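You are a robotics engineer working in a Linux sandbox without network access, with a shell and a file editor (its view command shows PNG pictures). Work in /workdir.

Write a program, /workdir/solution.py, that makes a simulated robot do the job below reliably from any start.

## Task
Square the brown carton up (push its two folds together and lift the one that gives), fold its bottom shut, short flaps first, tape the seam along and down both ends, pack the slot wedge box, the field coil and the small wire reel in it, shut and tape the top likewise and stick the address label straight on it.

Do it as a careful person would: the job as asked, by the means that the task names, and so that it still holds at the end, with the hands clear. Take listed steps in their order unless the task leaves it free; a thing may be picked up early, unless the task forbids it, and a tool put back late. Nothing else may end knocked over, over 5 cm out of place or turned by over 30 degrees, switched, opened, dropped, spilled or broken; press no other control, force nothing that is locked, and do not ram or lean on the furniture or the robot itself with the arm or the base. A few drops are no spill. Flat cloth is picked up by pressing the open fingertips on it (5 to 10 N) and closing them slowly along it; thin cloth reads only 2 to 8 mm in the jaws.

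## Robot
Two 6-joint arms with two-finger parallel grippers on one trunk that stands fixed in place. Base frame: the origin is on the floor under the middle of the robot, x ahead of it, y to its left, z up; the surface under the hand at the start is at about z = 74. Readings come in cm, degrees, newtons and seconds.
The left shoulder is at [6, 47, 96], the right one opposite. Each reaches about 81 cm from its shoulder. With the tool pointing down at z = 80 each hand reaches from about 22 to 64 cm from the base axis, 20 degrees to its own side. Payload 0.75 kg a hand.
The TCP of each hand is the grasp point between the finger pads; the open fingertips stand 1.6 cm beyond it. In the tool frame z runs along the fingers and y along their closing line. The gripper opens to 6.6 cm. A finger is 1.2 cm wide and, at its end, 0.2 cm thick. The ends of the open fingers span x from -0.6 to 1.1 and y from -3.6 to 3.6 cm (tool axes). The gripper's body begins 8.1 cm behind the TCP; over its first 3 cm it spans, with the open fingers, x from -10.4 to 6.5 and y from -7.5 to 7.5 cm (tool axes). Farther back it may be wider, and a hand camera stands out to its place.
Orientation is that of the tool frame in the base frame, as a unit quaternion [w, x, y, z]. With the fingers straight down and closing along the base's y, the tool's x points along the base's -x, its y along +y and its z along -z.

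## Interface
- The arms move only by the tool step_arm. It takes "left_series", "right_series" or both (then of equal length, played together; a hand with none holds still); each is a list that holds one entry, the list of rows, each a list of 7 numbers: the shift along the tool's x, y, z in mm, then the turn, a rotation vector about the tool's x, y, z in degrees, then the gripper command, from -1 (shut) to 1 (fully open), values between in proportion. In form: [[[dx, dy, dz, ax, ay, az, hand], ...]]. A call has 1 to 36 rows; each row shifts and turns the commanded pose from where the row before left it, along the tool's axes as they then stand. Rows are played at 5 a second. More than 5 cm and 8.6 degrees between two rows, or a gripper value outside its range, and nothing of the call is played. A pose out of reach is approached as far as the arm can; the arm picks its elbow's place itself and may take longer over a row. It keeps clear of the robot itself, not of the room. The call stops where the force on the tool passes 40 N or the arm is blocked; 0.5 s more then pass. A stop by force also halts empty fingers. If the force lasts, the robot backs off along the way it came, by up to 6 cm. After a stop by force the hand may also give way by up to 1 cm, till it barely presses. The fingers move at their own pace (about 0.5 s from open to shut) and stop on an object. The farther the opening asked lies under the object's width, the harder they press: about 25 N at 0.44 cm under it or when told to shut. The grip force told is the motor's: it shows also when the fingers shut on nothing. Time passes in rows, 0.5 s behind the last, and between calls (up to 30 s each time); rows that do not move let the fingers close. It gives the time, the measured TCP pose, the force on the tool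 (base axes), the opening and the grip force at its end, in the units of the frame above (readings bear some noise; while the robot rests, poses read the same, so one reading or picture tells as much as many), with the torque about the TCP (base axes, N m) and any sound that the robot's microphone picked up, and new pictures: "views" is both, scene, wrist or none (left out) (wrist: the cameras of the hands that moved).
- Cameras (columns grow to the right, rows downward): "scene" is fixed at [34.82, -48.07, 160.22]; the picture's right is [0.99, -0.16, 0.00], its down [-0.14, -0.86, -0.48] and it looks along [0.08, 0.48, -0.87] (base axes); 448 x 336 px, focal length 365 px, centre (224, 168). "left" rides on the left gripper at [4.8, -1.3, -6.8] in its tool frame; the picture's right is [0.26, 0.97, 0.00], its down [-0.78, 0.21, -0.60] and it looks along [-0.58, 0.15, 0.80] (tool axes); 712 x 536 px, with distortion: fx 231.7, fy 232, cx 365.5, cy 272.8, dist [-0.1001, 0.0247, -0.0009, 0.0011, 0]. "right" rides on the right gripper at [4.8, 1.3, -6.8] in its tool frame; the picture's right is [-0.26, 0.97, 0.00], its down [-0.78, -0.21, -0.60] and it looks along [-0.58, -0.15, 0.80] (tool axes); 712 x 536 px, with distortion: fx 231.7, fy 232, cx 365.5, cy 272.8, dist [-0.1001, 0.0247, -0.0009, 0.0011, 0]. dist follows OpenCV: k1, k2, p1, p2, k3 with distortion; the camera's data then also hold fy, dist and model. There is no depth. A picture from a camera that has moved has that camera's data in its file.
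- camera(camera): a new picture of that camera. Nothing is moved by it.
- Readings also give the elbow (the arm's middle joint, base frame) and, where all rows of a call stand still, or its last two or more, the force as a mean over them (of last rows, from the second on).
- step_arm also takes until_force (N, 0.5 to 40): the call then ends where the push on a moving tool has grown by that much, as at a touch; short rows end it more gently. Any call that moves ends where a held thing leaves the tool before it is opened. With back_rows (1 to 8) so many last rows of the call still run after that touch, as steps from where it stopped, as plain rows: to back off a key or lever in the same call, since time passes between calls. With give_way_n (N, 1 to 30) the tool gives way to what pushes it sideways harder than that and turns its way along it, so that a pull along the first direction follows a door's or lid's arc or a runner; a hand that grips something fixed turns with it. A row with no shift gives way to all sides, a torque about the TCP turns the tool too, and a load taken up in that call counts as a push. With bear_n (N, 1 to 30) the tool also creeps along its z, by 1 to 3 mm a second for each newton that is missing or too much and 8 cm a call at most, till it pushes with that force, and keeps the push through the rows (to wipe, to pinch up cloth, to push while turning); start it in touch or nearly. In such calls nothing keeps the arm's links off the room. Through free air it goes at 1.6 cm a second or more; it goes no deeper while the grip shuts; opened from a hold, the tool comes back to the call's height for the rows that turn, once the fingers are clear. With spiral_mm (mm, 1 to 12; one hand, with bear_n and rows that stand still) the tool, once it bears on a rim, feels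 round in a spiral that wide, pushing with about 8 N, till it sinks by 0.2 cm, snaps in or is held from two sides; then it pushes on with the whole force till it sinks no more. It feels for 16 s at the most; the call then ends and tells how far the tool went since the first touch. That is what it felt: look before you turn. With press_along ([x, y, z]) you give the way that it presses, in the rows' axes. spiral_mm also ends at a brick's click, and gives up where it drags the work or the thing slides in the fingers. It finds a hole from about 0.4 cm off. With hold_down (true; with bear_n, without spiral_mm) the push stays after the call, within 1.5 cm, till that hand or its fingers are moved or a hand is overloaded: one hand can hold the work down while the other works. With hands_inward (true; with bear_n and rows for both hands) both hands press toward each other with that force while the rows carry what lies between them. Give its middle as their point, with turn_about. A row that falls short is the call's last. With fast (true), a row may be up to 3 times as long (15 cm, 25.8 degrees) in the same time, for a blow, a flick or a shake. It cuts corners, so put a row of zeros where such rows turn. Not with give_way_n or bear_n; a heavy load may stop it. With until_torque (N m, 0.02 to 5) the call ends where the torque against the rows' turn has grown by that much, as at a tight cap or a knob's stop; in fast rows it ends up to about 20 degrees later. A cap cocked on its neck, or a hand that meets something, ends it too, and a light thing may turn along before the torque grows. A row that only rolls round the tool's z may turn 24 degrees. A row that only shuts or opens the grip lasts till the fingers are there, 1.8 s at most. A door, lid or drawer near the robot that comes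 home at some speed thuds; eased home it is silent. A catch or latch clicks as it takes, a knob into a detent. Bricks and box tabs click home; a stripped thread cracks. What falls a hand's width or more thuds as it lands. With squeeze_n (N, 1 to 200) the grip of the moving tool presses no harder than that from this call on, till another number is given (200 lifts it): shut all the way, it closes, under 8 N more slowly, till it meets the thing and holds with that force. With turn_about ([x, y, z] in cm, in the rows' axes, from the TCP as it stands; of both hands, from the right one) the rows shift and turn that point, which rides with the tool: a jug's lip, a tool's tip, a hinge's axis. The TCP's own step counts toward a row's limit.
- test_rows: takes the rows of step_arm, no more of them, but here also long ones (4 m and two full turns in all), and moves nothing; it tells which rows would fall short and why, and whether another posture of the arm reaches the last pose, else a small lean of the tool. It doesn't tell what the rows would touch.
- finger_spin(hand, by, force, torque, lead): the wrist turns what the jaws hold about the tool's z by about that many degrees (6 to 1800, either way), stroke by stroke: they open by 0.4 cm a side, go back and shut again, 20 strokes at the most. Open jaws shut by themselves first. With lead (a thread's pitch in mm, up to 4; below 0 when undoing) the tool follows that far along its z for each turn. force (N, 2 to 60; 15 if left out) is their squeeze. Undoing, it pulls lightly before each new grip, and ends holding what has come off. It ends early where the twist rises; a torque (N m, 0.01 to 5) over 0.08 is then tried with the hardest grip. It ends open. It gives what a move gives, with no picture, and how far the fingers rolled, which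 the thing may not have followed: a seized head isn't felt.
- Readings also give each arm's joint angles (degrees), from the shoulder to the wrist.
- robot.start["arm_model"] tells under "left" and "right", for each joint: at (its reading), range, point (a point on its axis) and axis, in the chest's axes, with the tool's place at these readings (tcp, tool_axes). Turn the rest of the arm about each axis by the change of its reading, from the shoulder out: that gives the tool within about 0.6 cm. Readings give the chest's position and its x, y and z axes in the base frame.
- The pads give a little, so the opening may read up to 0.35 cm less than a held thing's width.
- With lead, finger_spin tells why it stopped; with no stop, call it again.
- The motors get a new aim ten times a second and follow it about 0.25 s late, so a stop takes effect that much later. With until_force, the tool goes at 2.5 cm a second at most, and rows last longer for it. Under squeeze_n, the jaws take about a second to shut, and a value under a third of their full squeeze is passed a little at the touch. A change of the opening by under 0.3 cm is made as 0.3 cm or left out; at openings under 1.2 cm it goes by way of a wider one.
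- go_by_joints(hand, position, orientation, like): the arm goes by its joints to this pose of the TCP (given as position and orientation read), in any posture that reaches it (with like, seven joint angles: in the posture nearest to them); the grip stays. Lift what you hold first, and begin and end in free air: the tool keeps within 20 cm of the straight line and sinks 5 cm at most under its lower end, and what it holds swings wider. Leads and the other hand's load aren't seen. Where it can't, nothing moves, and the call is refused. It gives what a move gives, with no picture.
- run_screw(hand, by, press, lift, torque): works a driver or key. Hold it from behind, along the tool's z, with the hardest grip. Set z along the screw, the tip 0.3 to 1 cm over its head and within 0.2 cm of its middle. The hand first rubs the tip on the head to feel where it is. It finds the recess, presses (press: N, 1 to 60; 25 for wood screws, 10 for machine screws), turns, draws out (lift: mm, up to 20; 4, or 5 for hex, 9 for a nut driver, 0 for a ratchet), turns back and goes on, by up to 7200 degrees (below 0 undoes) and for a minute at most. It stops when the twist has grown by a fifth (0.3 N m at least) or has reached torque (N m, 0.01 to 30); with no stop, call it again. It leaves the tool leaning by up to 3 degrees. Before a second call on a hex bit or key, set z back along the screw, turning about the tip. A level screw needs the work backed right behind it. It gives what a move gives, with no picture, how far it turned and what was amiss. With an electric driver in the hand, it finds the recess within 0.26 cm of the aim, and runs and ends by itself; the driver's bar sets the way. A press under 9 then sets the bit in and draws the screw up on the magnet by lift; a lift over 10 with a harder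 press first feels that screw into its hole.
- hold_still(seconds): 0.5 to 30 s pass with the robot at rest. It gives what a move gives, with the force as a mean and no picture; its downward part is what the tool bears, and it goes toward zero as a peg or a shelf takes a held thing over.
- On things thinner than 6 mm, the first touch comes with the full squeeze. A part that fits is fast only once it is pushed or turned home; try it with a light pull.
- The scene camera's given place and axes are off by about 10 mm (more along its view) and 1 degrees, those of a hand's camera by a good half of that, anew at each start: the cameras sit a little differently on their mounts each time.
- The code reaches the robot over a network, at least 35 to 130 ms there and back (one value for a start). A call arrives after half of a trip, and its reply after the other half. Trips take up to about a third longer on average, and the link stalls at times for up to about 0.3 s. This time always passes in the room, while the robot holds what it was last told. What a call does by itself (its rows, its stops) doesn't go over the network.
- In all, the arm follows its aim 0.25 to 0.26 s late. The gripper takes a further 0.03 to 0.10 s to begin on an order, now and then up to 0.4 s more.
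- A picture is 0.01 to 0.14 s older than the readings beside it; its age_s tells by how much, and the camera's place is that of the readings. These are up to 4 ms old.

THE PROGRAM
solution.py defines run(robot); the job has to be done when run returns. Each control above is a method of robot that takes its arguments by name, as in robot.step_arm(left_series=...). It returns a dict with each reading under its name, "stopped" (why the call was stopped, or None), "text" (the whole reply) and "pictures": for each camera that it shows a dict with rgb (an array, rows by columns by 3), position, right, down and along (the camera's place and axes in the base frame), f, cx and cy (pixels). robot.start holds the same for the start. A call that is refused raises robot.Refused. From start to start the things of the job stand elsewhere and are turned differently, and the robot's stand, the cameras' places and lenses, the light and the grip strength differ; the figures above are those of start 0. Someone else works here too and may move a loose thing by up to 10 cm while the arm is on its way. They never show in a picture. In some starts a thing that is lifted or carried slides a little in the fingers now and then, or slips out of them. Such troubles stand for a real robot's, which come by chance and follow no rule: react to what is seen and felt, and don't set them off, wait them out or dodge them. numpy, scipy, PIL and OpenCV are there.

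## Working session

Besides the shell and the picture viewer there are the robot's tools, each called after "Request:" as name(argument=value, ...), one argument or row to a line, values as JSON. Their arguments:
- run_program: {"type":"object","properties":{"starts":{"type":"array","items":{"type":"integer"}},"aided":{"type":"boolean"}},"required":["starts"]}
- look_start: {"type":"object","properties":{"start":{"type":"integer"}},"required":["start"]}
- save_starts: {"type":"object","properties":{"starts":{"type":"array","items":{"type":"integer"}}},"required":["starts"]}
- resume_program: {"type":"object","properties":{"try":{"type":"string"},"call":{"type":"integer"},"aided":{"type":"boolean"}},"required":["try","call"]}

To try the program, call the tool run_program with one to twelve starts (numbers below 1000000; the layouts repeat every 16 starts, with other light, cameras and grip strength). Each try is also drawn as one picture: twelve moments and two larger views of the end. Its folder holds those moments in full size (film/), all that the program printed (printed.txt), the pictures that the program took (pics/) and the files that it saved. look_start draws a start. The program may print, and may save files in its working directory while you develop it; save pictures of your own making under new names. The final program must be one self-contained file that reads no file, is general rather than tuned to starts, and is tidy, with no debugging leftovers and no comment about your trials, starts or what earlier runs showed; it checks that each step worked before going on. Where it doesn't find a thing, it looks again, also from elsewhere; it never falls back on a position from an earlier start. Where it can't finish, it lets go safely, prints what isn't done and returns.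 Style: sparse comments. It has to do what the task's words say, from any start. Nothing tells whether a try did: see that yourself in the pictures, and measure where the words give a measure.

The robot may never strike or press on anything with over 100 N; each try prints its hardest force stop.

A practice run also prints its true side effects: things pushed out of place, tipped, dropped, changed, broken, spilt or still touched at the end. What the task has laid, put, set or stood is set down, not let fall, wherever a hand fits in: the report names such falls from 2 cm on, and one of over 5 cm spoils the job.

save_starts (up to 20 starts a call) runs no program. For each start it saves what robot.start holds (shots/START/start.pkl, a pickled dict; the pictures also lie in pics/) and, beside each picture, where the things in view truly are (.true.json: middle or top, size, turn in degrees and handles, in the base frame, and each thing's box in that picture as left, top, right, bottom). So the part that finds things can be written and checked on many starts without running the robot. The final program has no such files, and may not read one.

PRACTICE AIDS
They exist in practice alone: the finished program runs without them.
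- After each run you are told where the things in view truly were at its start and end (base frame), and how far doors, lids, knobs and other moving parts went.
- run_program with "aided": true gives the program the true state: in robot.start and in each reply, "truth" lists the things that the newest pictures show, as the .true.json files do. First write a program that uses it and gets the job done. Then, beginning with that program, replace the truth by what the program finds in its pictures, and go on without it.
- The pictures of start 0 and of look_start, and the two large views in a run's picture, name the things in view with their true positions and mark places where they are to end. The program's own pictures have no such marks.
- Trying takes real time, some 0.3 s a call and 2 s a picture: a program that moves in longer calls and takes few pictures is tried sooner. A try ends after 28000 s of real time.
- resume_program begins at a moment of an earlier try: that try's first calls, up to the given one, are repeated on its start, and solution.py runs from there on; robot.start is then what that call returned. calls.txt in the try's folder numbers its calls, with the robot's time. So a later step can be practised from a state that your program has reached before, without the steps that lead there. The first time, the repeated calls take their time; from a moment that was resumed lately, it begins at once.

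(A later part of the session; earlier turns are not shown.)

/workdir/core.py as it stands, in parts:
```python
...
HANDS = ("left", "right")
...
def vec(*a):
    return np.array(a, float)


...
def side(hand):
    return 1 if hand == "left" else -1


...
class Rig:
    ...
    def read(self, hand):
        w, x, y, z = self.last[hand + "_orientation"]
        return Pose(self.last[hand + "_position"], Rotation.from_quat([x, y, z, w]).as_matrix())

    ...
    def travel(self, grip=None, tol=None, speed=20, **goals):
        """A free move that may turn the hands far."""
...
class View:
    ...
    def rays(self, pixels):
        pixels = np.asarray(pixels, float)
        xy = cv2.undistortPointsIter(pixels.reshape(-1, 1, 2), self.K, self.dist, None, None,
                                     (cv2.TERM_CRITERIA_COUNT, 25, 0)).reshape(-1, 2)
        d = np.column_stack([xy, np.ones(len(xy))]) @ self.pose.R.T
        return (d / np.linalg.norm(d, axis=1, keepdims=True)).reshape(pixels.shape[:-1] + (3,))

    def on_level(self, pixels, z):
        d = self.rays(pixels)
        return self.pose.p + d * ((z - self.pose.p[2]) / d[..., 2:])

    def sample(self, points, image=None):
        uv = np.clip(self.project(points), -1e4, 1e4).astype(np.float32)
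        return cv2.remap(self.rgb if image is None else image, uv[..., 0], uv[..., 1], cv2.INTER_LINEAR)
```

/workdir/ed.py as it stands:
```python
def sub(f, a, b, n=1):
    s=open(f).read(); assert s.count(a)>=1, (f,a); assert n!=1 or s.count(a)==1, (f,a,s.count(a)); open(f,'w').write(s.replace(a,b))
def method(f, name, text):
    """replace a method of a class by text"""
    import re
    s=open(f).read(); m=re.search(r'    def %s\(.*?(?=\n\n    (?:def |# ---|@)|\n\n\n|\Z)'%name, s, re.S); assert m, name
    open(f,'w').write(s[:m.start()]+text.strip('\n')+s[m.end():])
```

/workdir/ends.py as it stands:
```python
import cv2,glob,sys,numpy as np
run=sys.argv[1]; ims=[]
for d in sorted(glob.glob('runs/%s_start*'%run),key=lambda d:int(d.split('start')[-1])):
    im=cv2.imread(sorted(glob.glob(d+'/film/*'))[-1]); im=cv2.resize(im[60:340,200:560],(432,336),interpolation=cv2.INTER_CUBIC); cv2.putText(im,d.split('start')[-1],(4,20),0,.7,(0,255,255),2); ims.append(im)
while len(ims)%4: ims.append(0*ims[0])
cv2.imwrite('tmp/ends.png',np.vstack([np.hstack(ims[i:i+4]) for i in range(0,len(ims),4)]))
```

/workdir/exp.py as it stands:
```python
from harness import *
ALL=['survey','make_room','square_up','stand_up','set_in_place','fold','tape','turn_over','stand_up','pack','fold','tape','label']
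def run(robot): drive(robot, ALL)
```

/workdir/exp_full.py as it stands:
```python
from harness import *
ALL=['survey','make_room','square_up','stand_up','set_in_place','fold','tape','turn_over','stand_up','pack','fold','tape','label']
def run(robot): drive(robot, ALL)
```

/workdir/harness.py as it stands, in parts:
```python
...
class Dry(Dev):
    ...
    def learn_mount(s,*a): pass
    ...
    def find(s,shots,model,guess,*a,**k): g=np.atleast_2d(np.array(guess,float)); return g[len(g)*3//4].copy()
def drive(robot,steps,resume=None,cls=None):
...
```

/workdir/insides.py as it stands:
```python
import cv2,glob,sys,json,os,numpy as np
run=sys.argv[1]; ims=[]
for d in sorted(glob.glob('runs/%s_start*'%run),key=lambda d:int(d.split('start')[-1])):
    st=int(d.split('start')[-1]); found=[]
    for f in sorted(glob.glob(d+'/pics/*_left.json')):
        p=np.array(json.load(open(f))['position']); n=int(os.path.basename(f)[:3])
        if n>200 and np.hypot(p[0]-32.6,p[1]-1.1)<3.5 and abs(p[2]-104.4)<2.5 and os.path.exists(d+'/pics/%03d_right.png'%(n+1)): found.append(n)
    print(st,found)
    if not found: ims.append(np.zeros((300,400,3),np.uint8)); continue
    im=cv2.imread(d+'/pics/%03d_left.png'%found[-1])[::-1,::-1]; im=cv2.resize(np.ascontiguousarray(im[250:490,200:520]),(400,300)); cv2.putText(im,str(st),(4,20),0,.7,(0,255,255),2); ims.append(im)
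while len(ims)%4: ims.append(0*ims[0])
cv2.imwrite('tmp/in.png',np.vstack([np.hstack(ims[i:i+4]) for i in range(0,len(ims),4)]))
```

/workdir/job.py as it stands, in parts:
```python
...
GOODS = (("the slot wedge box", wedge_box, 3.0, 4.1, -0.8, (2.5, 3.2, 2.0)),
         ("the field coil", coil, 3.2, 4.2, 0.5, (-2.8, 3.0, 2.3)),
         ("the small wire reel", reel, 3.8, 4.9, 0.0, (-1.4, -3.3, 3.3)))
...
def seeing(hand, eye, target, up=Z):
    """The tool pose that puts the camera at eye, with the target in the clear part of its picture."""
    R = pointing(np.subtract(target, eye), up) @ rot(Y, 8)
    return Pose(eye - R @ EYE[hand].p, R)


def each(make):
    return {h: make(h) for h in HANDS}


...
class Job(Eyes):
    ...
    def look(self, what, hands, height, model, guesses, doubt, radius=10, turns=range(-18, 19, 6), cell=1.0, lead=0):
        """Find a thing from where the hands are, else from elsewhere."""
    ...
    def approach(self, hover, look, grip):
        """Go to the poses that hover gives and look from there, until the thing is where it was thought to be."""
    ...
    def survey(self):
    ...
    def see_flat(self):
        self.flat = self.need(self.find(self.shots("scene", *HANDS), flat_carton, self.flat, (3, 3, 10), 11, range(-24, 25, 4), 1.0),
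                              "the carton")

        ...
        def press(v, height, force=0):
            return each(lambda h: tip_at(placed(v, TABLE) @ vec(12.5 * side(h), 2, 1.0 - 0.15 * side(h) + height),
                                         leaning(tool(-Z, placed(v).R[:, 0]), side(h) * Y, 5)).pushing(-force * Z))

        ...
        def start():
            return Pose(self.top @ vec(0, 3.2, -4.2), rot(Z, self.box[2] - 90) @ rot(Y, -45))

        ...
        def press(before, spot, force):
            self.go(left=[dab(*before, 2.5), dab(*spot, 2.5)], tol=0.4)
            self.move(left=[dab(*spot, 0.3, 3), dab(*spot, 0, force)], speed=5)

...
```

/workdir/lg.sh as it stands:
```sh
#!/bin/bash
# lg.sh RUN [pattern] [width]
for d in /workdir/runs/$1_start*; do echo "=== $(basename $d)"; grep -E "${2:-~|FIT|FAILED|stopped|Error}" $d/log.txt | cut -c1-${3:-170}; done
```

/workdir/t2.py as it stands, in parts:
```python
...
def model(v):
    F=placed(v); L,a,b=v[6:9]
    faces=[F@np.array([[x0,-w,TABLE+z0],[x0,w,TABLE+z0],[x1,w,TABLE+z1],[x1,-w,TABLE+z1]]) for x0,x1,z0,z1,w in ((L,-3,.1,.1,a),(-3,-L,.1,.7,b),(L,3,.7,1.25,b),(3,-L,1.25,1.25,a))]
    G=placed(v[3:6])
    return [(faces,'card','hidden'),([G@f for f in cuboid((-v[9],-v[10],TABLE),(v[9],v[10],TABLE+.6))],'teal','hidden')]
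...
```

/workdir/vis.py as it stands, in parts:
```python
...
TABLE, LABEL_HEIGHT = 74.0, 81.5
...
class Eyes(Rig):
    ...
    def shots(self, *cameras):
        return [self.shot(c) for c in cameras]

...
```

View /workdir/tmp/a.png

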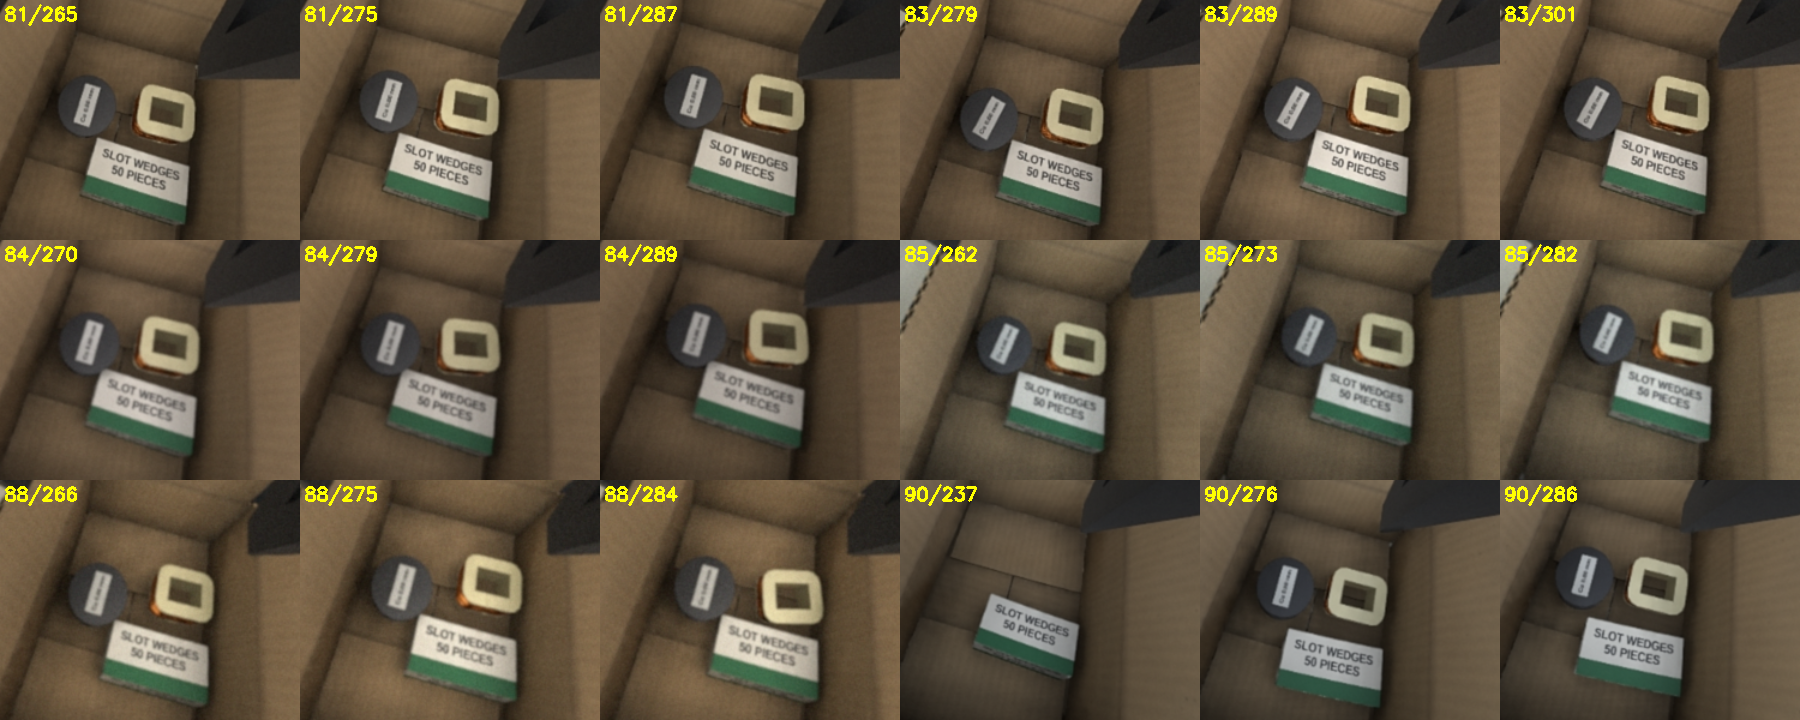

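```bash
cd /workdir && grep -n "rays(\|on_level\|\.land(\|\.sample(\|touching(" core.py vis.py job.py | cut -c1-140; python3 - <<'EOF'
from ed import *
sub('core.py','''    def on_level(self, pixels, z):
        d = self.rays(pixels)
        return self.pose.p + d * ((z - self.pose.p[2]) / d[..., 2:])

''','')
EOF
sed -n '/def survey/,/def top/p' job.py
```

```text
core.py:265:    def touching(self, hand):
core.py:409:    def rays(self, pixels):
core.py:416:    def on_level(self, pixels, z):
core.py:417:        d = self.rays(pixels)
vis.py:21:    s = view.sample(grid, tone)
job.py:93:        return {h: self.touching(h).p[2] for h in hands}
job.py:221:        table = self.land(**apart(0.7, 0.2, 0.3))
job.py:225:        stop, shift = self.touching("left"), self.touching("right").p - home["right"].p
    def survey(self):
        for camera in ("scene",) + HANDS:
            shot = self.shot(camera, self.robot.start["pictures"][camera])
            if camera in HANDS:
                self.learn_mount(camera, shot)
        self.flat, seen, turns = vec(43, 0, 90), [], range(-42, 43, 6)
        for eye, target, up in ((vec(30, 30, 110), vec(42, 12, 74), -X), (vec(38, 14, 108), vec(45, 14, 74), vec(-1, 0.6, 0))):
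            mirror = lambda h, p: p * (1, side(h), 1)
            self.travel(**each(lambda h: seeing(h, mirror(h, eye), mirror(h, target), mirror(h, up))))
            seen += self.shots("scene", *HANDS)
            for hand, shot in zip(HANDS, seen[-2:]):
                self.learn_mount(hand, shot)
            self.flat = self.need(self.find(seen[-3:], flat_carton, self.flat, (3, 3, 10), 13, turns, 1.0), "the carton")

        def locate(what, hand, model, guess, turns=turns):
            how = model, guess, (3, 3, 10, 0)[:len(guess)], 13, turns, 0.7
            found = self.find(seen[1 + HANDS.index(hand)::3], *how)
            return self.look(what, [hand], TABLE + 3, *how) if found is None else found

        self.board = locate("the board", "left", board, (46, 32, 0))
        self.feeder = locate("the label feeder", "right", feeder, (35, -32, 0))
        self.gun = self.gun_home = locate("the tape gun", "right", lying_gun, (56, -39, 90))
        self.goods = {name: locate(name, "left", lambda v: model(v, TABLE + 0.6), np.r_[self.board - (0, 0, 90), 0], (-10, 0, 10))
                      for name, model, *_ in GOODS}

    # ------------------------------------------------------------ squaring up

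    def see_flat(self):
        self.flat = self.need(self.find(self.shots("scene", *HANDS), flat_carton, self.flat, (3, 3, 10), 11, range(-24, 25, 4), 1.0),
                              "the carton")

    def make_room(self):
        left = (placed(self.board) @ plate(-9.5, 9.5, -9, 9, 0))[:, 1].min() - 18
        right = (placed(self.feeder) @ plate(-2.6, 9.2, -6, 6, 0))[:, 1].max() + 18
        goal = vec(42.5, left - np.clip(0.4 * (left - right) - 1.2, 1.7, 4), 90)

        def press(v, height, force=0):
            return each(lambda h: tip_at(placed(v, TABLE) @ vec(12.5 * side(h), 2, 1.0 - 0.15 * side(h) + height),
                                         leaning(tool(-Z, placed(v).R[:, 0]), side(h) * Y, 5)).pushing(-force * Z))

        for attempt in range(4):
            self.travel(grip=-1, **press(self.flat, 13))
            self.see_flat()
            if attempt == 3 or np.all(np.abs(self.flat - goal) < (1.5, 0.45, 3)):
                break
            self.go(**press(self.flat, 2.5))
            self.move(speed=6, **series([press(self.flat, 0), press(self.flat, 0, 7)]))
            self.move(speed=6, spin=15, **series([press(self.flat + t * (goal - self.flat), 0, 7) for t in (0.33, 0.66, 1)]))
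            self.go(**series([press(goal, 0), press(goal, 4)]))
            self.flat = goal

    def finger(self, x, z, lean, push=(0, 0), offset=0.0):
        """A hand closing along the carton, its tip x along and z above the middle of the wall it lies on."""
        frame = placed(self.lying, TABLE)
        R = leaning(tool(-Z, frame.R[:, 0]), frame.R[:, 0], lean)
        return (tip_at(frame @ vec(x, 1.5, z), R) + offset * R[:, 1]).pushing(frame.R @ vec(push[0], 0, push[1]))

    def push_folds(self, raise_left, raise_right):
        """Push the folds together at the height of their hinges, lift the right one and take it far past square."""
        self.lying = vec(*(placed(self.flat) @ vec(7.5, 0, 0))[:2], self.flat[2], -88)
        u = placed(self.lying).R[:, 0]

        def lifter(angle, force=0):
            push = force * max(cos(angle), -0.1), -force * sin(angle)
            return self.finger(-10.5 - 15 * cos(angle), 15 * sin(angle) - 0.5, -9 - 0.18 * (angle - 2), push, 3.3)

        home = dict(left=self.finger(10.7, 0.1, 33), right=lifter(2))
        apart = lambda gap, left, right: dict(left=home["left"] + gap * u + left * Z, right=home["right"] - gap * u + right * Z)
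        self.go(**each(lambda h: [(apart(0.7, 10, 10)[h], -side(h)), apart(0.7, 1.5, 1.5)[h]]))
        table = self.land(**apart(0.7, 0.2, 0.3))
        heights = table["left"] - home["left"].p[2] + raise_left, table["right"] - home["right"].p[2] + raise_right
        self.move(speed=2, **apart(0.7, *heights))
        self.move(speed=3, **each(lambda h: apart(0, *heights)[h].pushing(-side(h) * 6 * u)), rest=1)
        stop, shift = self.touching("left"), self.touching("right").p - home["right"].p
        self.note("touched %.2f %.2f table %.2f %.2f" % (*[self.at(h).p[2] - table[h] for h in HANDS], *[table[h] - home[h].p[2] for h in HANDS]))

        def both(angle, force):
            return dict(left=stop.pushing(-force * cos(angle) * u), right=lifter(angle, force) + shift)

        self.move(speed=3, **series([both(2, 10), both(8, 10)]), rest=1)
        self.note("10N")
        self.move(speed=3, **series([both(8, 14), both(8, 17), both(8, 21), both(13, 21)]))
        self.note("lifted")
        self.move(speed=6, **series([both(25, 12), both(42, 9)]))
        self.note("42")
        if sum(side(h) * (self.at(h).p - self.aim(h).p) @ u for h in HANDS) > 1.5:
            self.move(speed=7, **series([both(33, 3), both(24, 0)]))
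            self.go(left=[stop.pushing(0 * Z) + 0.5 * u + Z, stop.back(6).pushing(0 * Z)],
                    right=[lifter(a) + shift - 2 * u + z * Z for a, z in ((14, 0), (4, 0.5), (4, 9))])
            return

        def guard(angle, height, lean):
            """The left hand climbs the rising wall, so that it can stay until the wall is upright."""
            return self.finger(11.15 - height * cos(angle) / sin(angle), 0.1 + height, lean) + (stop.p - home["left"].p)

        self.move(speed=7, **series([both(55, 9), both(66, 9)]))
        self.move(speed=6, left=[guard(75, 1.0, 35), guard(85, 2.4, 42), guard(95, 3.2, 47)],
                  right=[lifter(a, 10) + shift for a in (75, 85, 95)])
        self.note("95")
        self.go(left=[guard(95, 3.2, 47).back(7) + u, self.finger(23, 21, 25)])
        self.note("alone")
        self.move(speed=6, right=[lifter(a, f) + shift for a, f in ((104, 10), (114, 9), (125, 8), (137, 8))], rest=15)
        self.note("135")
        self.go(speed=7, right=[lifter(a) + shift + (135 - a) / 40 * Z for a in (126, 114, 102, 90)] + [lifter(85) + 9 * Z])

    def see_lying(self, skews=None, overlook=True):
        if overlook:
            self.rise(98)
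            self.travel(grip=0.4, **each(lambda h: seeing(h, vec(25, self.lying[1] + side(h) * 12 - 3, 104), vec(*self.lying[:2], 80), -X)))
        guesses = [np.r_[self.lying[:3], skew] for skew in skews or self.lying[3:]]
        self.lying = self.look("the carton", HANDS, TABLE + 8, lambda v: lying_carton(v, self.lower), guesses, (3, 3, 10, 12))

    def square_up(self):
        for raises in ((0.17, 0.83), (0.1, 0.7), (0.25, 0.95), (0.17, 0.8)):
            self.push_folds(*raises)
            self.see_lying((-88, -70, -50, -35, -20, -5, 10))
            if self.lying[3] > -30:
                return
            self.flat = vec(*(placed(self.lying) @ vec(-7.5, 0, 0))[:2], self.lying[2])
            self.make_room()
        raise Failed("the carton did not open")

    # ------------------------------------------------------------ moving the open carton

    @property
    def top(self):
```

```bash
cd /workdir && python3 - <<'EOF'
from ed import *
import re
s=open('core.py').read()
a=s.index('    def rays(self'); b=s.index('    def sample(self'); open('core.py','w').write(s[:a]+s[b:])
method('job.py','survey','''    def survey(self):
        def locate(what, hands, shots, model, guess, turns=range(-42, 43, 6), cell=0.7):
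            how = model, guess, (3, 3, 10, 0)[:len(guess)], 13, turns, cell
            found = self.find(shots, *how)
            return self.look(what, hands, TABLE + 3, *how) if found is None else found

        for camera in ("scene",) + HANDS:
            shot = self.shot(camera, self.robot.start["pictures"][camera])
            if camera in HANDS:
                self.learn_mount(camera, shot)
        self.flat, seen = vec(43, 0, 90), []
        for eye, target, up in ((vec(30, 30, 110), vec(42, 12, 74), -X), (vec(38, 14, 108), vec(45, 14, 74), vec(-1, 0.6, 0))):
            mirror = lambda h, p: p * (1, side(h), 1)
            self.travel(**each(lambda h: seeing(h, mirror(h, eye), mirror(h, target), mirror(h, up))))
            seen += self.shots("scene", *HANDS)
            for hand, shot in zip(HANDS, seen[-2:]):
                self.learn_mount(hand, shot)
            self.flat = locate("the carton", HANDS, seen[-3:], flat_carton, self.flat, cell=1.0)
        left, right = (["left"], seen[1::3]), (["right"], seen[2::3])
        self.board = locate("the board", *left, board, (46, 32, 0))
        self.feeder = locate("the label feeder", *right, feeder, (35, -32, 0))
        self.gun = self.gun_home = locate("the tape gun", *right, lying_gun, (56, -39, 90))
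        self.goods = {name: locate(name, *left, lambda v: model(v, TABLE + 0.6), np.r_[self.board - (0, 0, 90), 0], (-10, 0, 10))
                      for name, model, *_ in GOODS}
''')
s=open('job.py').read(); print('squaring up' in s)
EOF
grep -n -A8 "for name, model, \*_ in GOODS}" job.py; cat ed.py
```

```text
True
175:                      for name, model, *_ in GOODS}
176-
177-    # ------------------------------------------------------------ squaring up
178-
179-    def see_flat(self):
180-        self.flat = self.need(self.find(self.shots("scene", *HANDS), flat_carton, self.flat, (3, 3, 10), 11, range(-24, 25, 4), 1.0),
181-                              "the carton")
182-
183-    def make_room(self):
def sub(f, a, b, n=1):
    s=open(f).read(); assert s.count(a)>=1, (f,a); assert n!=1 or s.count(a)==1, (f,a,s.count(a)); open(f,'w').write(s.replace(a,b))
def method(f, name, text):
    """replace a method of a class by text"""
    import re
    s=open(f).read(); m=re.search(r'    def %s\(.*?(?=\n\n    (?:def |# ---|@)|\n\n\n|\Z)'%name, s, re.S); assert m, name
    open(f,'w').write(s[:m.start()]+text.strip('\n')+s[m.end():])
```

```bash
cd /workdir && python3 - <<'EOF'
from ed import *
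method('job.py','see_flat','''    def see_flat(self):
        self.flat = self.look("the carton", HANDS, TABLE + 3, flat_carton, self.flat, (3, 3, 10), 11, range(-24, 25, 4))
''')
sub('job.py','''            self.travel(grip=-1, **press(self.flat, 13))
            self.see_flat()
''','''            self.approach(lambda: press(self.flat, 13), self.see_flat, -1)
''')
EOF
cat > e095.py <<'EOF'
from harness import *
class E(Dev):
    def find(s,shots,model,*a,**k):
        if model is flat_carton:
            s.nf=s.__dict__.get('nf',0)+1
            if s.nf in (1,2,5,7,8): print('   FORCED MISS',s.nf); return None
        return super().find(shots,model,*a,**k)
def run(robot): drive(robot,['survey','make_room','square_up'],cls=E)
EOF
cp exp_full.py exp.py; PIV=-19 timeout 500 python3 dry.py 100 2>&1 | tail -3; cp e095.py exp.py; cp stub.py solution.py; cat solution.py
```

```text
DRY call 1 left room/pos/q 39.381111971802994 [ 35.   23.5 104.4] [38.1  2.2 90.3  1.8 86.6 37.5] jump 2 q2 -13
dry ok: calls 291 rows 2127
import sys; sys.path.insert(0,'/workdir')
from exp import run
```

Request:
run_program(
  starts=[75,72],
  aided=true,
)

```text
start 75: the program ran to its end; ended at 98 s after 77 calls; force stops 0; side effects: none; picture: runs/095_start75/film.png
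truly, at the start (base frame, cm): slot wedge box middle [41.8, 34.1, 76.1], turned -100.0 degrees; brown carton inside top [39.2, 11.0, 81.8], turned -122.0 degrees; field coil middle [51.5, 37.3, 76.2], turned -100.0 degrees; small wire reel middle [49.8, 27.6, 76.5], turned -100.0 degrees; address label middle [37.2, -32.2, 81.5], turned -101.0 degrees; brown carton back wall middle [35.1, -4.1, 75.1], turned to 178.0 degrees (shut 90.0, open 0.0); brown carton right wall middle [33.5, -6.6, 74.4], turned to 2.0 degrees (shut 90.0, open 0.0); brown carton back bottom flap middle [27.5, 0.7, 75.1], turned to 0.0 degrees (shut 90.0, open 0.0); brown carton back top flap middle [42.6, -8.8, 75.1], turned to 0.0 degrees (shut 90.0, open 0.0); brown carton right bottom flap middle [26.3, -2.1, 74.4], turned to -0.0 degrees (shut 90.0, open 0.0); brown carton left wall middle [44.6, 11.2, 74.8], turned to 2.0 degrees (shut 90.0, open 0.0); brown carton front bottom flap middle [35.5, 13.4, 74.2], turned to 0.0 degrees (shut 90.0, open 0.0); brown carton front top flap middle [50.5, 4.0, 74.2], turned to 0.0 degrees (shut 90.0, open 0.0); brown carton left bottom flap middle [37.4, 15.7, 74.8], turned to 0.0 degrees (shut 90.0, open 0.0); brown carton left top flap middle [51.8, 6.7, 74.8], turned to 0.0 degrees (shut 90.0, open 0.0); packing board middle [46.5, 33.3, 74.3], turned -100.0 degrees
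truly, at the end (base frame, cm): brown carton middle [43.1, 7.9, 74.2], turned -91.0 degrees; slot wedge box middle [41.8, 34.1, 76.1], turned -100.0 degrees; field coil middle [51.5, 37.3, 76.2], turned -100.0 degrees; small wire reel middle [49.8, 27.6, 76.5], turned -100.0 degrees; address label middle [37.2, -32.2, 81.5], turned -101.0 degrees; brown carton back bottom flap middle [34.2, 7.3, 89.5], turned to 0.0 degrees (shut 90.0, open 0.0); brown carton back wall middle [43.1, 7.1, 89.5], turned to 93.2 degrees (shut 90.0, open 0.0); brown carton right bottom flap middle [34.3, -2.9, 81.8], turned to 0.1 degrees (shut 90.0, open 0.0); brown carton left bottom flap middle [34.8, 18.4, 81.9], turned to 0.0 degrees (shut 90.0, open 0.0); brown carton right wall middle [42.8, -3.1, 81.8], turned to 86.8 degrees (shut 90.0, open 0.0); brown carton left wall middle [43.3, 18.2, 81.9], turned to 86.8 degrees (shut 90.0, open 0.0); brown carton back top flap middle [52.0, 6.9, 89.5], turned to 0.0 degrees (shut 90.0, open 0.0); brown carton right top flap middle [51.3, -3.3, 81.8], turned to -0.0 degrees (shut 90.0, open 0.0); brown carton left top flap middle [51.8, 18.0, 81.9], turned to 0.0 degrees (shut 90.0, open 0.0); brown carton front bottom flap middle [34.2, 8.2, 74.2], turned to 0.1 degrees (shut 90.0, open 0.0); brown carton front top flap middle [52.0, 7.7, 74.2], turned to 0.0 degrees (shut 90.0, open 0.0)
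truly, parts that move: brown carton back wall turns from 90 (shut) to 0 (open) degrees: 178 at the start, 45 to 178 on the way, 93.2 at the end; brown carton right wall turns from 90 (shut) to 0 (open) degrees: 2 at the start, 2 to 135 on the way, 86.8 at the end; brown carton back bottom flap turns from 90 (shut) to 0 (open) degrees: 0 at the start, 0 to 0 on the way, 0 at the end; brown carton back top flap turns from 90 (shut) to 0 (open) degrees: 0 at the start, 0 to 0 on the way, 0 at the end; brown carton right bottom flap turns from 90 (shut) to 0 (open) degrees: -0 at the start, -0 to 0.1 on the way, 0.1 at the end; brown carton left wall turns from 90 (shut) to 0 (open) degrees: 2 at the start, 2 to 135 on the way, 86.8 at the end; brown carton front bottom flap turns from 90 (shut) to 0 (open) degrees: 0 at the start, 0 to 0.1 on the way, 0.1 at the end; brown carton front top flap turns from 90 (shut) to 0 (open) degrees: 0 at the start, 0 to 0 on the way, 0 at the end

start 72: the program ran to its end; ended at 84 s after 68 calls; force stops 0; side effects: none; picture: runs/095_start72/film.png
truly, at the start (base frame, cm): brown carton middle [46.4, 6.7, 74.2], turned -86.0 degrees; slot wedge box middle [42.7, 32.4, 76.1], turned -86.0 degrees; brown carton inside top [42.0, 6.4, 81.8], turned -86.0 degrees; field coil middle [51.3, 37.8, 76.2], turned -86.0 degrees; small wire reel middle [52.0, 28.0, 76.5], turned -86.0 degrees; address label middle [35.3, -33.2, 81.5], turned -82.0 degrees; brown carton back bottom flap middle [38.6, -8.8, 75.1], turned to 0.0 degrees (shut 90.0, open 0.0); packing board middle [47.5, 32.7, 74.3], turned -86.0 degrees; brown carton front bottom flap middle [37.6, 6.1, 74.2], turned to 0.0 degrees (shut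 90.0, open 0.0); brown carton back wall middle [47.5, -8.2, 75.1], turned to 178.0 degrees (shut 90.0, open 0.0); brown carton left bottom flap middle [37.8, 9.2, 74.8], turned to 0.0 degrees (shut 90.0, open 0.0); brown carton left wall middle [46.2, 9.8, 74.8], turned to 2.0 degrees (shut 90.0, open 0.0); brown carton back top flap middle [56.4, -7.6, 75.1], turned to 0.0 degrees (shut 90.0, open 0.0); brown carton front top flap middle [55.3, 7.4, 74.2], turned to 0.0 degrees (shut 90.0, open 0.0); brown carton left top flap middle [54.7, 10.4, 74.8], turned to 0.0 degrees (shut 90.0, open 0.0); label feeder middle [38.6, -32.7, 77.7], turned -82.0 degrees
truly, at the end (base frame, cm): brown carton middle [42.3, 7.5, 74.2], turned -90.0 degrees; slot wedge box middle [42.7, 32.4, 76.1], turned -86.0 degrees; field coil middle [51.3, 37.8, 76.2], turned -86.0 degrees; small wire reel middle [52.0, 28.0, 76.5], turned -86.0 degrees; address label middle [35.3, -33.2, 81.5], turned -82.0 degrees; brown carton back bottom flap middle [33.4, 6.7, 89.5], turned to 0.0 degrees (shut 90.0, open 0.0); brown carton back wall middle [42.3, 6.8, 89.5], turned to 92.9 degrees (shut 90.0, open 0.0); brown carton right bottom flap middle [33.8, -3.6, 81.8], turned to 0.0 degrees (shut 90.0, open 0.0); brown carton left bottom flap middle [33.7, 17.8, 81.9], turned to 0.0 degrees (shut 90.0, open 0.0); brown carton left wall middle [42.2, 17.8, 81.9], turned to 87.1 degrees (shut 90.0, open 0.0); brown carton right wall middle [42.3, -3.5, 81.9], turned to 87.1 degrees (shut 90.0, open 0.0); brown carton back top flap middle [51.1, 6.8, 89.5], turned to 0.0 degrees (shut 90.0, open 0.0); brown carton left top flap middle [50.7, 17.9, 81.9], turned to 0.0 degrees (shut 90.0, open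 0.0); brown carton right top flap middle [50.8, -3.5, 81.8], turned to -0.0 degrees (shut 90.0, open 0.0); brown carton front bottom flap middle [33.4, 7.4, 74.2], turned to 0.1 degrees (shut 90.0, open 0.0); brown carton front top flap middle [51.1, 7.6, 74.2], turned to 0.0 degrees (shut 90.0, open 0.0)
truly, parts that move: brown carton back bottom flap turns from 90 (shut) to 0 (open) degrees: 0 at the start, 0 to 0 on the way, 0 at the end; brown carton front bottom flap turns from 90 (shut) to 0 (open) degrees: 0 at the start, 0 to 0.1 on the way, 0.1 at the end; brown carton back wall turns from 90 (shut) to 0 (open) degrees: 178 at the start, 45 to 178 on the way, 92.9 at the end; brown carton left bottom flap turns from 90 (shut) to 0 (open) degrees: 0 at the start, 0 to 0 on the way, 0 at the end; brown carton left wall turns from 90 (shut) to 0 (open) degrees: 2 at the start, 2 to 135 on the way, 87.1 at the end; brown carton back top flap turns from 90 (shut) to 0 (open) degrees: 0 at the start, 0 to 0 on the way, 0 at the end; brown carton front top flap turns from 90 (shut) to 0 (open) degrees: 0 at the start, 0 to 0 on the way, 0 at the end; brown carton left top flap turns from 90 (shut) to 0 (open) degrees: 0 at the start, 0 to 0 on the way, 0 at the end
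```

```bash
cd /workdir && ./lg.sh 095 "FORCED|flat_carton|FAILED|stopped|Error" 150; python3 assemble.py && cp solution.py sol_096.py
```

```text
=== 095_start72
   FORCED MISS 1
   FORCED MISS 2
   FIT flat_carton [9, 10, 11] [47.1 -0.6 93.4] grade 0.98 [[264, 278], [227, 228], [197, 197]] surprise 8 TRUE brown car [46.4 6.7] -86
   FIT flat_carton [13, 14, 15] [46.9 -0.8 93.4] grade 0.98 [[216, 224], [243, 246], [217, 220]] surprise 6 TRUE brown car [46.4 6.7] -86
   FORCED MISS 5
   FIT flat_carton [22, 23, 24] [47.1 -0.9 93.6] grade 0.97 [[286, 290], [175, 187], [193, 194]] surprise 1 TRUE brown car [46.4 6.7] -86
   FORCED MISS 7
   FORCED MISS 8
   FIT flat_carton [40, 41, 42] [42.8 0.6 89.8] grade 1.00 [[301, 303], [161, 161], [182, 182]] surprise 3 TRUE brown car [42.6 8.2] -90
=== 095_start75
   FORCED MISS 1
   FORCED MISS 2
   FIT flat_carton [9, 10, 11] [38.3 2.0 58.4] grade 0.97 [[226, 235], [130, 136], [183, 183]] surprise 6 TRUE brown car [43.0 8.7] -122
   FIT flat_carton [13, 14, 15] [38.5 2.0 58.5] grade 1.00 [[318, 319], [198, 198], [144, 146]] surprise 6 TRUE brown car [43.0 8.7] -122
   FORCED MISS 5
   FIT flat_carton [22, 23, 24] [38.4 2.1 58.3] grade 0.98 [[213, 218], [154, 160], [190, 190]] surprise 1 TRUE brown car [43.0 8.7] -122
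   FORCED MISS 7
   FORCED MISS 8
   FIT flat_carton [40, 41, 42] [42.6 1.1 89.3] grade 1.00 [[332, 334], [157, 157], [192, 192]] surprise 4 TRUE brown car [43.2 8.7] -91
   FIT flat_carton [49, 50, 51] [42.6 0.8 89.1] grade 0.99 [[264, 268], [103, 105], [129, 129]] surprise 2 TRUE brown car [43.3 8.4] -91
1680 lines
```

Request:
run_program(
  starts=[92,93,94,95,96,97,98,99,212,213,214,215],
)

```text
start 92: the program ran to its end; ended at 360 s after 233 calls; force stops 0; side effects: pk coil was dropped, not set down; field coil was let fall 13 cm into its place; picture: runs/096_start92/film.png
truly, at the start (base frame, cm): brown carton middle [42.1, 7.0, 74.2], turned -70.0 degrees; slot wedge box middle [41.7, 33.4, 76.1], turned -77.0 degrees; brown carton inside top [37.9, 5.5, 81.8], turned -70.0 degrees; field coil middle [49.4, 40.0, 76.2], turned -77.0 degrees; small wire reel middle [51.5, 30.5, 76.5], turned -77.0 degrees; address label middle [34.7, -29.2, 81.5], turned -90.0 degrees; brown carton back bottom flap middle [38.8, -10.1, 75.1], turned to 0.0 degrees (shut 90.0, open 0.0); brown carton front bottom flap middle [33.8, 4.0, 74.2], turned to 0.0 degrees (shut 90.0, open 0.0); brown carton back wall middle [47.2, -7.1, 75.1], turned to 178.0 degrees (shut 90.0, open 0.0); brown carton left bottom flap middle [33.1, 7.0, 74.8], turned to 0.0 degrees (shut 90.0, open 0.0); brown carton left wall middle [41.1, 9.8, 74.8], turned to 2.0 degrees (shut 90.0, open 0.0); brown carton back top flap middle [55.6, -4.1, 75.1], turned to 0.0 degrees (shut 90.0, open 0.0); label feeder middle [38.0, -29.2, 77.7], turned -90.0 degrees; brown carton front top flap middle [50.5, 10.0, 74.2], turned to 0.0 degrees (shut 90.0, open 0.0); brown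 carton left top flap middle [49.1, 12.7, 74.8], turned to 0.0 degrees (shut 90.0, open 0.0); packing board middle [46.3, 34.4, 74.3], turned -77.0 degrees
truly, at the end (base frame, cm): brown carton middle [39.5, 0.7, 79.2], turned -33.0 degrees; slot wedge box middle [32.2, -7.1, 76.1], turned -127.0 degrees; brown carton inside top [35.2, -5.7, 74.8], turned -33.0 degrees; field coil middle [58.9, 38.5, 76.1], turned 179.0 degrees; small wire reel middle [51.5, 30.5, 76.5], turned -77.0 degrees; address label middle [34.7, -29.2, 81.5], turned -90.0 degrees; brown carton right top flap middle [44.3, -11.7, 87.7], turned to 0.8 degrees (shut 90.0, open 0.0); label feeder middle [38.0, -29.2, 77.7], turned -90.0 degrees; blue tape gun middle [54.5, -36.6, 76.9], turned 93.0 degrees; brown carton back top flap middle [30.9, -13.3, 88.0], turned to -15.9 degrees (shut 90.0, open 0.0); packing board middle [46.3, 34.4, 74.3], turned -77.0 degrees; brown carton right wall middle [44.4, -11.8, 79.2], turned to 87.9 degrees (shut 90.0, open 0.0); brown carton back wall middle [31.4, -12.4, 79.2], turned to 92.1 degrees (shut 90.0, open 0.0); brown carton front top flap middle [40.0, 1.5, 88.0], turned to -15.5 degrees (shut 90.0, open 0.0); brown carton right bottom flap middle [41.1, -9.8, 74.6], turned to 89.9 degrees (shut 90.0, open 0.0); brown carton back bottom flap middle [33.5, -9.3, 74.2], turned to 90.1 degrees (shut 90.0, open 0.0)
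truly, parts that move: brown carton back bottom flap turns from 90 (shut) to 0 (open) degrees: 0 at the start, -1.5 to 90.3 on the way, 90.1 at the end; brown carton front bottom flap turns from 90 (shut) to 0 (open) degrees: 0 at the start, -1.5 to 90.3 on the way, 90.2 at the end; brown carton back wall turns from 90 (shut) to 0 (open) degrees: 178 at the start, 45 to 178 on the way, 92.1 at the end; brown carton left bottom flap turns from 90 (shut) to 0 (open) degrees: 0 at the start, -2.3 to 169.4 on the way, 89.9 at the end; brown carton left wall turns from 90 (shut) to 0 (open) degrees: 2 at the start, 2 to 135 on the way, 87.9 at the end; brown carton back top flap turns from 90 (shut) to 0 (open) degrees: 0 at the start, -38.2 to 7.7 on the way, -15.9 at the end; brown carton front top flap turns from 90 (shut) to 0 (open) degrees: 0 at the start, -37.4 to 1.6 on the way, -15.5 at the end; brown carton left top flap turns from 90 (shut) to 0 (open) degrees: 0 at the start, 0 to 1.5 on the way, 0 at the end
Done: find the things
Done: square the carton up
Done: fold the bottom shut
Done: tape the bottom
Done: turn the carton over
Stopped because the field coil was not found. Not done: pack the goods, fold the top shut, tape the top, stick the label on.

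start 93: the program ran to its end; ended at 795 s after 465 calls; force stops 0; side effects: none; picture: runs/096_start93/film.png
truly, at the start (base frame, cm): brown carton middle [44.2, 6.5, 74.2], turned -95.0 degrees; slot wedge box middle [41.1, 31.1, 76.1], turned -72.0 degrees; brown carton inside top [39.8, 6.8, 81.8], turned -95.0 degrees; field coil middle [48.1, 38.5, 76.2], turned -72.0 degrees; small wire reel middle [51.2, 29.2, 76.5], turned -72.0 degrees; address label middle [34.0, -30.5, 81.5], turned -77.0 degrees; packing board middle [45.7, 32.6, 74.3], turned -72.0 degrees; brown carton back bottom flap middle [34.2, -7.8, 75.1], turned to 0.0 degrees (shut 90.0, open 0.0); brown carton back wall middle [43.0, -8.5, 75.1], turned to 178.0 degrees (shut 90.0, open 0.0); brown carton front bottom flap middle [35.4, 7.2, 74.2], turned to 0.0 degrees (shut 90.0, open 0.0); brown carton left bottom flap middle [36.0, 10.2, 74.8], turned to 0.0 degrees (shut 90.0, open 0.0); brown carton left wall middle [44.4, 9.5, 74.8], turned to 2.0 degrees (shut 90.0, open 0.0); brown carton back top flap middle [51.9, -9.2, 75.1], turned to 0.0 degrees (shut 90.0, open 0.0); label feeder middle [37.2, -29.7, 77.7], turned -77.0 degrees; brown carton front top flap middle [53.1, 5.8, 74.2], turned to 0.0 degrees (shut 90.0, open 0.0); brown carton left top flap middle [52.9, 8.8, 74.8], turned to 0.0 degrees (shut 90.0, open 0.0)
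truly, at the end (base frame, cm): brown carton middle [40.2, 0.8, 79.2], turned -34.0 degrees; address label middle [35.3, -8.9, 84.5], turned -122.0 degrees; label feeder middle [37.2, -29.7, 77.7], turned -77.0 degrees; brown carton back top flap middle [34.3, -9.2, 84.3], turned to 90.2 degrees (shut 90.0, open 0.0); brown carton right top flap middle [41.8, -9.7, 83.9], turned to 90.1 degrees (shut 90.0, open 0.0); brown carton back wall middle [32.2, -12.3, 79.2], turned to 92.4 degrees (shut 90.0, open 0.0); packing board middle [45.7, 32.6, 74.3], turned -72.0 degrees; brown carton right wall middle [45.1, -11.7, 79.2], turned to 87.6 degrees (shut 90.0, open 0.0); brown carton front top flap middle [38.1, -2.4, 84.3], turned to 90.3 degrees (shut 90.0, open 0.0); brown carton left top flap middle [30.5, -1.9, 83.9], turned to 90.0 degrees (shut 90.0, open 0.0); blue tape gun middle [54.5, -37.1, 76.9], turned 86.0 degrees; brown carton left wall middle [27.3, 0.1, 79.2], turned to 87.6 degrees (shut 90.0, open 0.0)
truly, parts that move: brown carton back bottom flap turns from 90 (shut) to 0 (open) degrees: 0 at the start, -1.5 to 90.4 on the way, 90 at the end; brown carton back wall turns from 90 (shut) to 0 (open) degrees: 178 at the start, 45 to 178 on the way, 92.4 at the end; brown carton front bottom flap turns from 90 (shut) to 0 (open) degrees: 0 at the start, -1.5 to 90.5 on the way, 90.1 at the end; brown carton left bottom flap turns from 90 (shut) to 0 (open) degrees: 0 at the start, -1.1 to 169.4 on the way, 89.9 at the end; brown carton left wall turns from 90 (shut) to 0 (open) degrees: 2 at the start, 2 to 135 on the way, 87.6 at the end; brown carton back top flap turns from 90 (shut) to 0 (open) degrees: 0 at the start, -38.2 to 90.3 on the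 way, 90.2 at the end; brown carton front top flap turns from 90 (shut) to 0 (open) degrees: 0 at the start, -34.7 to 90.3 on the way, 90.3 at the end; brown carton left top flap turns from 90 (shut) to 0 (open) degrees: 0 at the start, 0 to 168.9 on the way, 90 at the end
Done: find the things
Done: square the carton up
Done: fold the bottom shut
Done: tape the bottom
Done: turn the carton over
Done: pack the goods
Done: fold the top shut
Done: tape the top
Done: stick the label on

start 94: the program ran to its end; ended at 641 s after 394 calls; force stops 0; side effects: none; picture: runs/096_start94/film.png
truly, at the start (base frame, cm): brown carton middle [44.7, 8.4, 74.2], turned -94.0 degrees; slot wedge box middle [42.9, 34.4, 76.1], turned -106.0 degrees; brown carton inside top [40.2, 8.7, 81.8], turned -94.0 degrees; field coil middle [52.8, 36.6, 76.2], turned -106.0 degrees; small wire reel middle [50.2, 27.1, 76.5], turned -106.0 degrees; address label middle [36.8, -32.1, 81.5], turned -109.0 degrees; packing board middle [47.5, 33.1, 74.3], turned -106.0 degrees; brown carton left bottom flap middle [36.4, 12.0, 74.8], turned to 0.0 degrees (shut 90.0, open 0.0); brown carton back bottom flap middle [34.7, -5.9, 75.1], turned to 0.0 degrees (shut 90.0, open 0.0); brown carton left wall middle [44.9, 11.4, 74.8], turned to 2.0 degrees (shut 90.0, open 0.0); brown carton right bottom flap middle [34.8, -8.9, 74.4], turned to -0.0 degrees (shut 90.0, open 0.0); brown carton front bottom flap middle [35.8, 9.0, 74.2], turned to 0.0 degrees (shut 90.0, open 0.0); brown carton back wall middle [43.5, -6.6, 75.1], turned to 178.0 degrees (shut 90.0, open 0.0); brown carton left top flap middle [53.4, 10.7, 74.8], turned to 0.0 degrees (shut 90.0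, open 0.0); brown carton front top flap middle [53.5, 7.7, 74.2], turned to 0.0 degrees (shut 90.0, open 0.0); brown carton back top flap middle [52.4, -7.3, 75.1], turned to 0.0 degrees (shut 90.0, open 0.0)
truly, at the end (base frame, cm): brown carton middle [39.6, 1.3, 79.2], turned -33.0 degrees; address label middle [34.5, -8.6, 84.5], turned -124.0 degrees; label feeder middle [40.0, -33.2, 77.7], turned -109.0 degrees; brown carton back top flap middle [33.7, -8.7, 84.3], turned to 90.2 degrees (shut 90.0, open 0.0); brown carton right top flap middle [41.2, -9.2, 83.9], turned to 90.0 degrees (shut 90.0, open 0.0); brown carton back wall middle [31.6, -11.9, 79.2], turned to 92.3 degrees (shut 90.0, open 0.0); brown carton right wall middle [44.5, -11.2, 79.2], turned to 87.7 degrees (shut 90.0, open 0.0); packing board middle [47.5, 33.1, 74.3], turned -106.0 degrees; brown carton front top flap middle [37.5, -1.9, 84.3], turned to 90.3 degrees (shut 90.0, open 0.0); brown carton left top flap middle [29.9, -1.4, 83.8], turned to 91.1 degrees (shut 90.0, open 0.0); blue tape gun middle [56.3, -37.4, 76.9], turned 92.0 degrees; brown carton left wall middle [26.6, 0.5, 79.2], turned to 87.7 degrees (shut 90.0, open 0.0)
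truly, parts that move: brown carton left bottom flap turns from 90 (shut) to 0 (open) degrees: 0 at the start, -1.4 to 165.7 on the way, 89.7 at the end; brown carton back bottom flap turns from 90 (shut) to 0 (open) degrees: 0 at the start, -2.7 to 90.3 on the way, 90 at the end; brown carton left wall turns from 90 (shut) to 0 (open) degrees: 2 at the start, 2 to 135 on the way, 87.7 at the end; brown carton right bottom flap turns from 90 (shut) to 0 (open) degrees: -0 at the start, -0 to 167.3 on the way, 89.7 at the end; brown carton front bottom flap turns from 90 (shut) to 0 (open) degrees: 0 at the start, -1.5 to 90.4 on the way, 90 at the end; brown carton back wall turns from 90 (shut) to 0 (open) degrees: 178 at the start, 45 to 178 on the way, 92.3 at the end; brown carton left top flap turns from 90 (shut) to 0 (open) degrees: 0 at the start, -3.2 to 166 on the way, 91.1 at the end; brown carton front top flap turns from 90 (shut) to 0 (open) degrees: 0 at the start, -36.7 to 90.4 on the way, 90.3 at the end
Done: find the things
Done: square the carton up
Done: fold the bottom shut
Done: tape the bottom
Done: turn the carton over
Done: pack the goods
Done: fold the top shut
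Done: tape the top
Done: stick the label on

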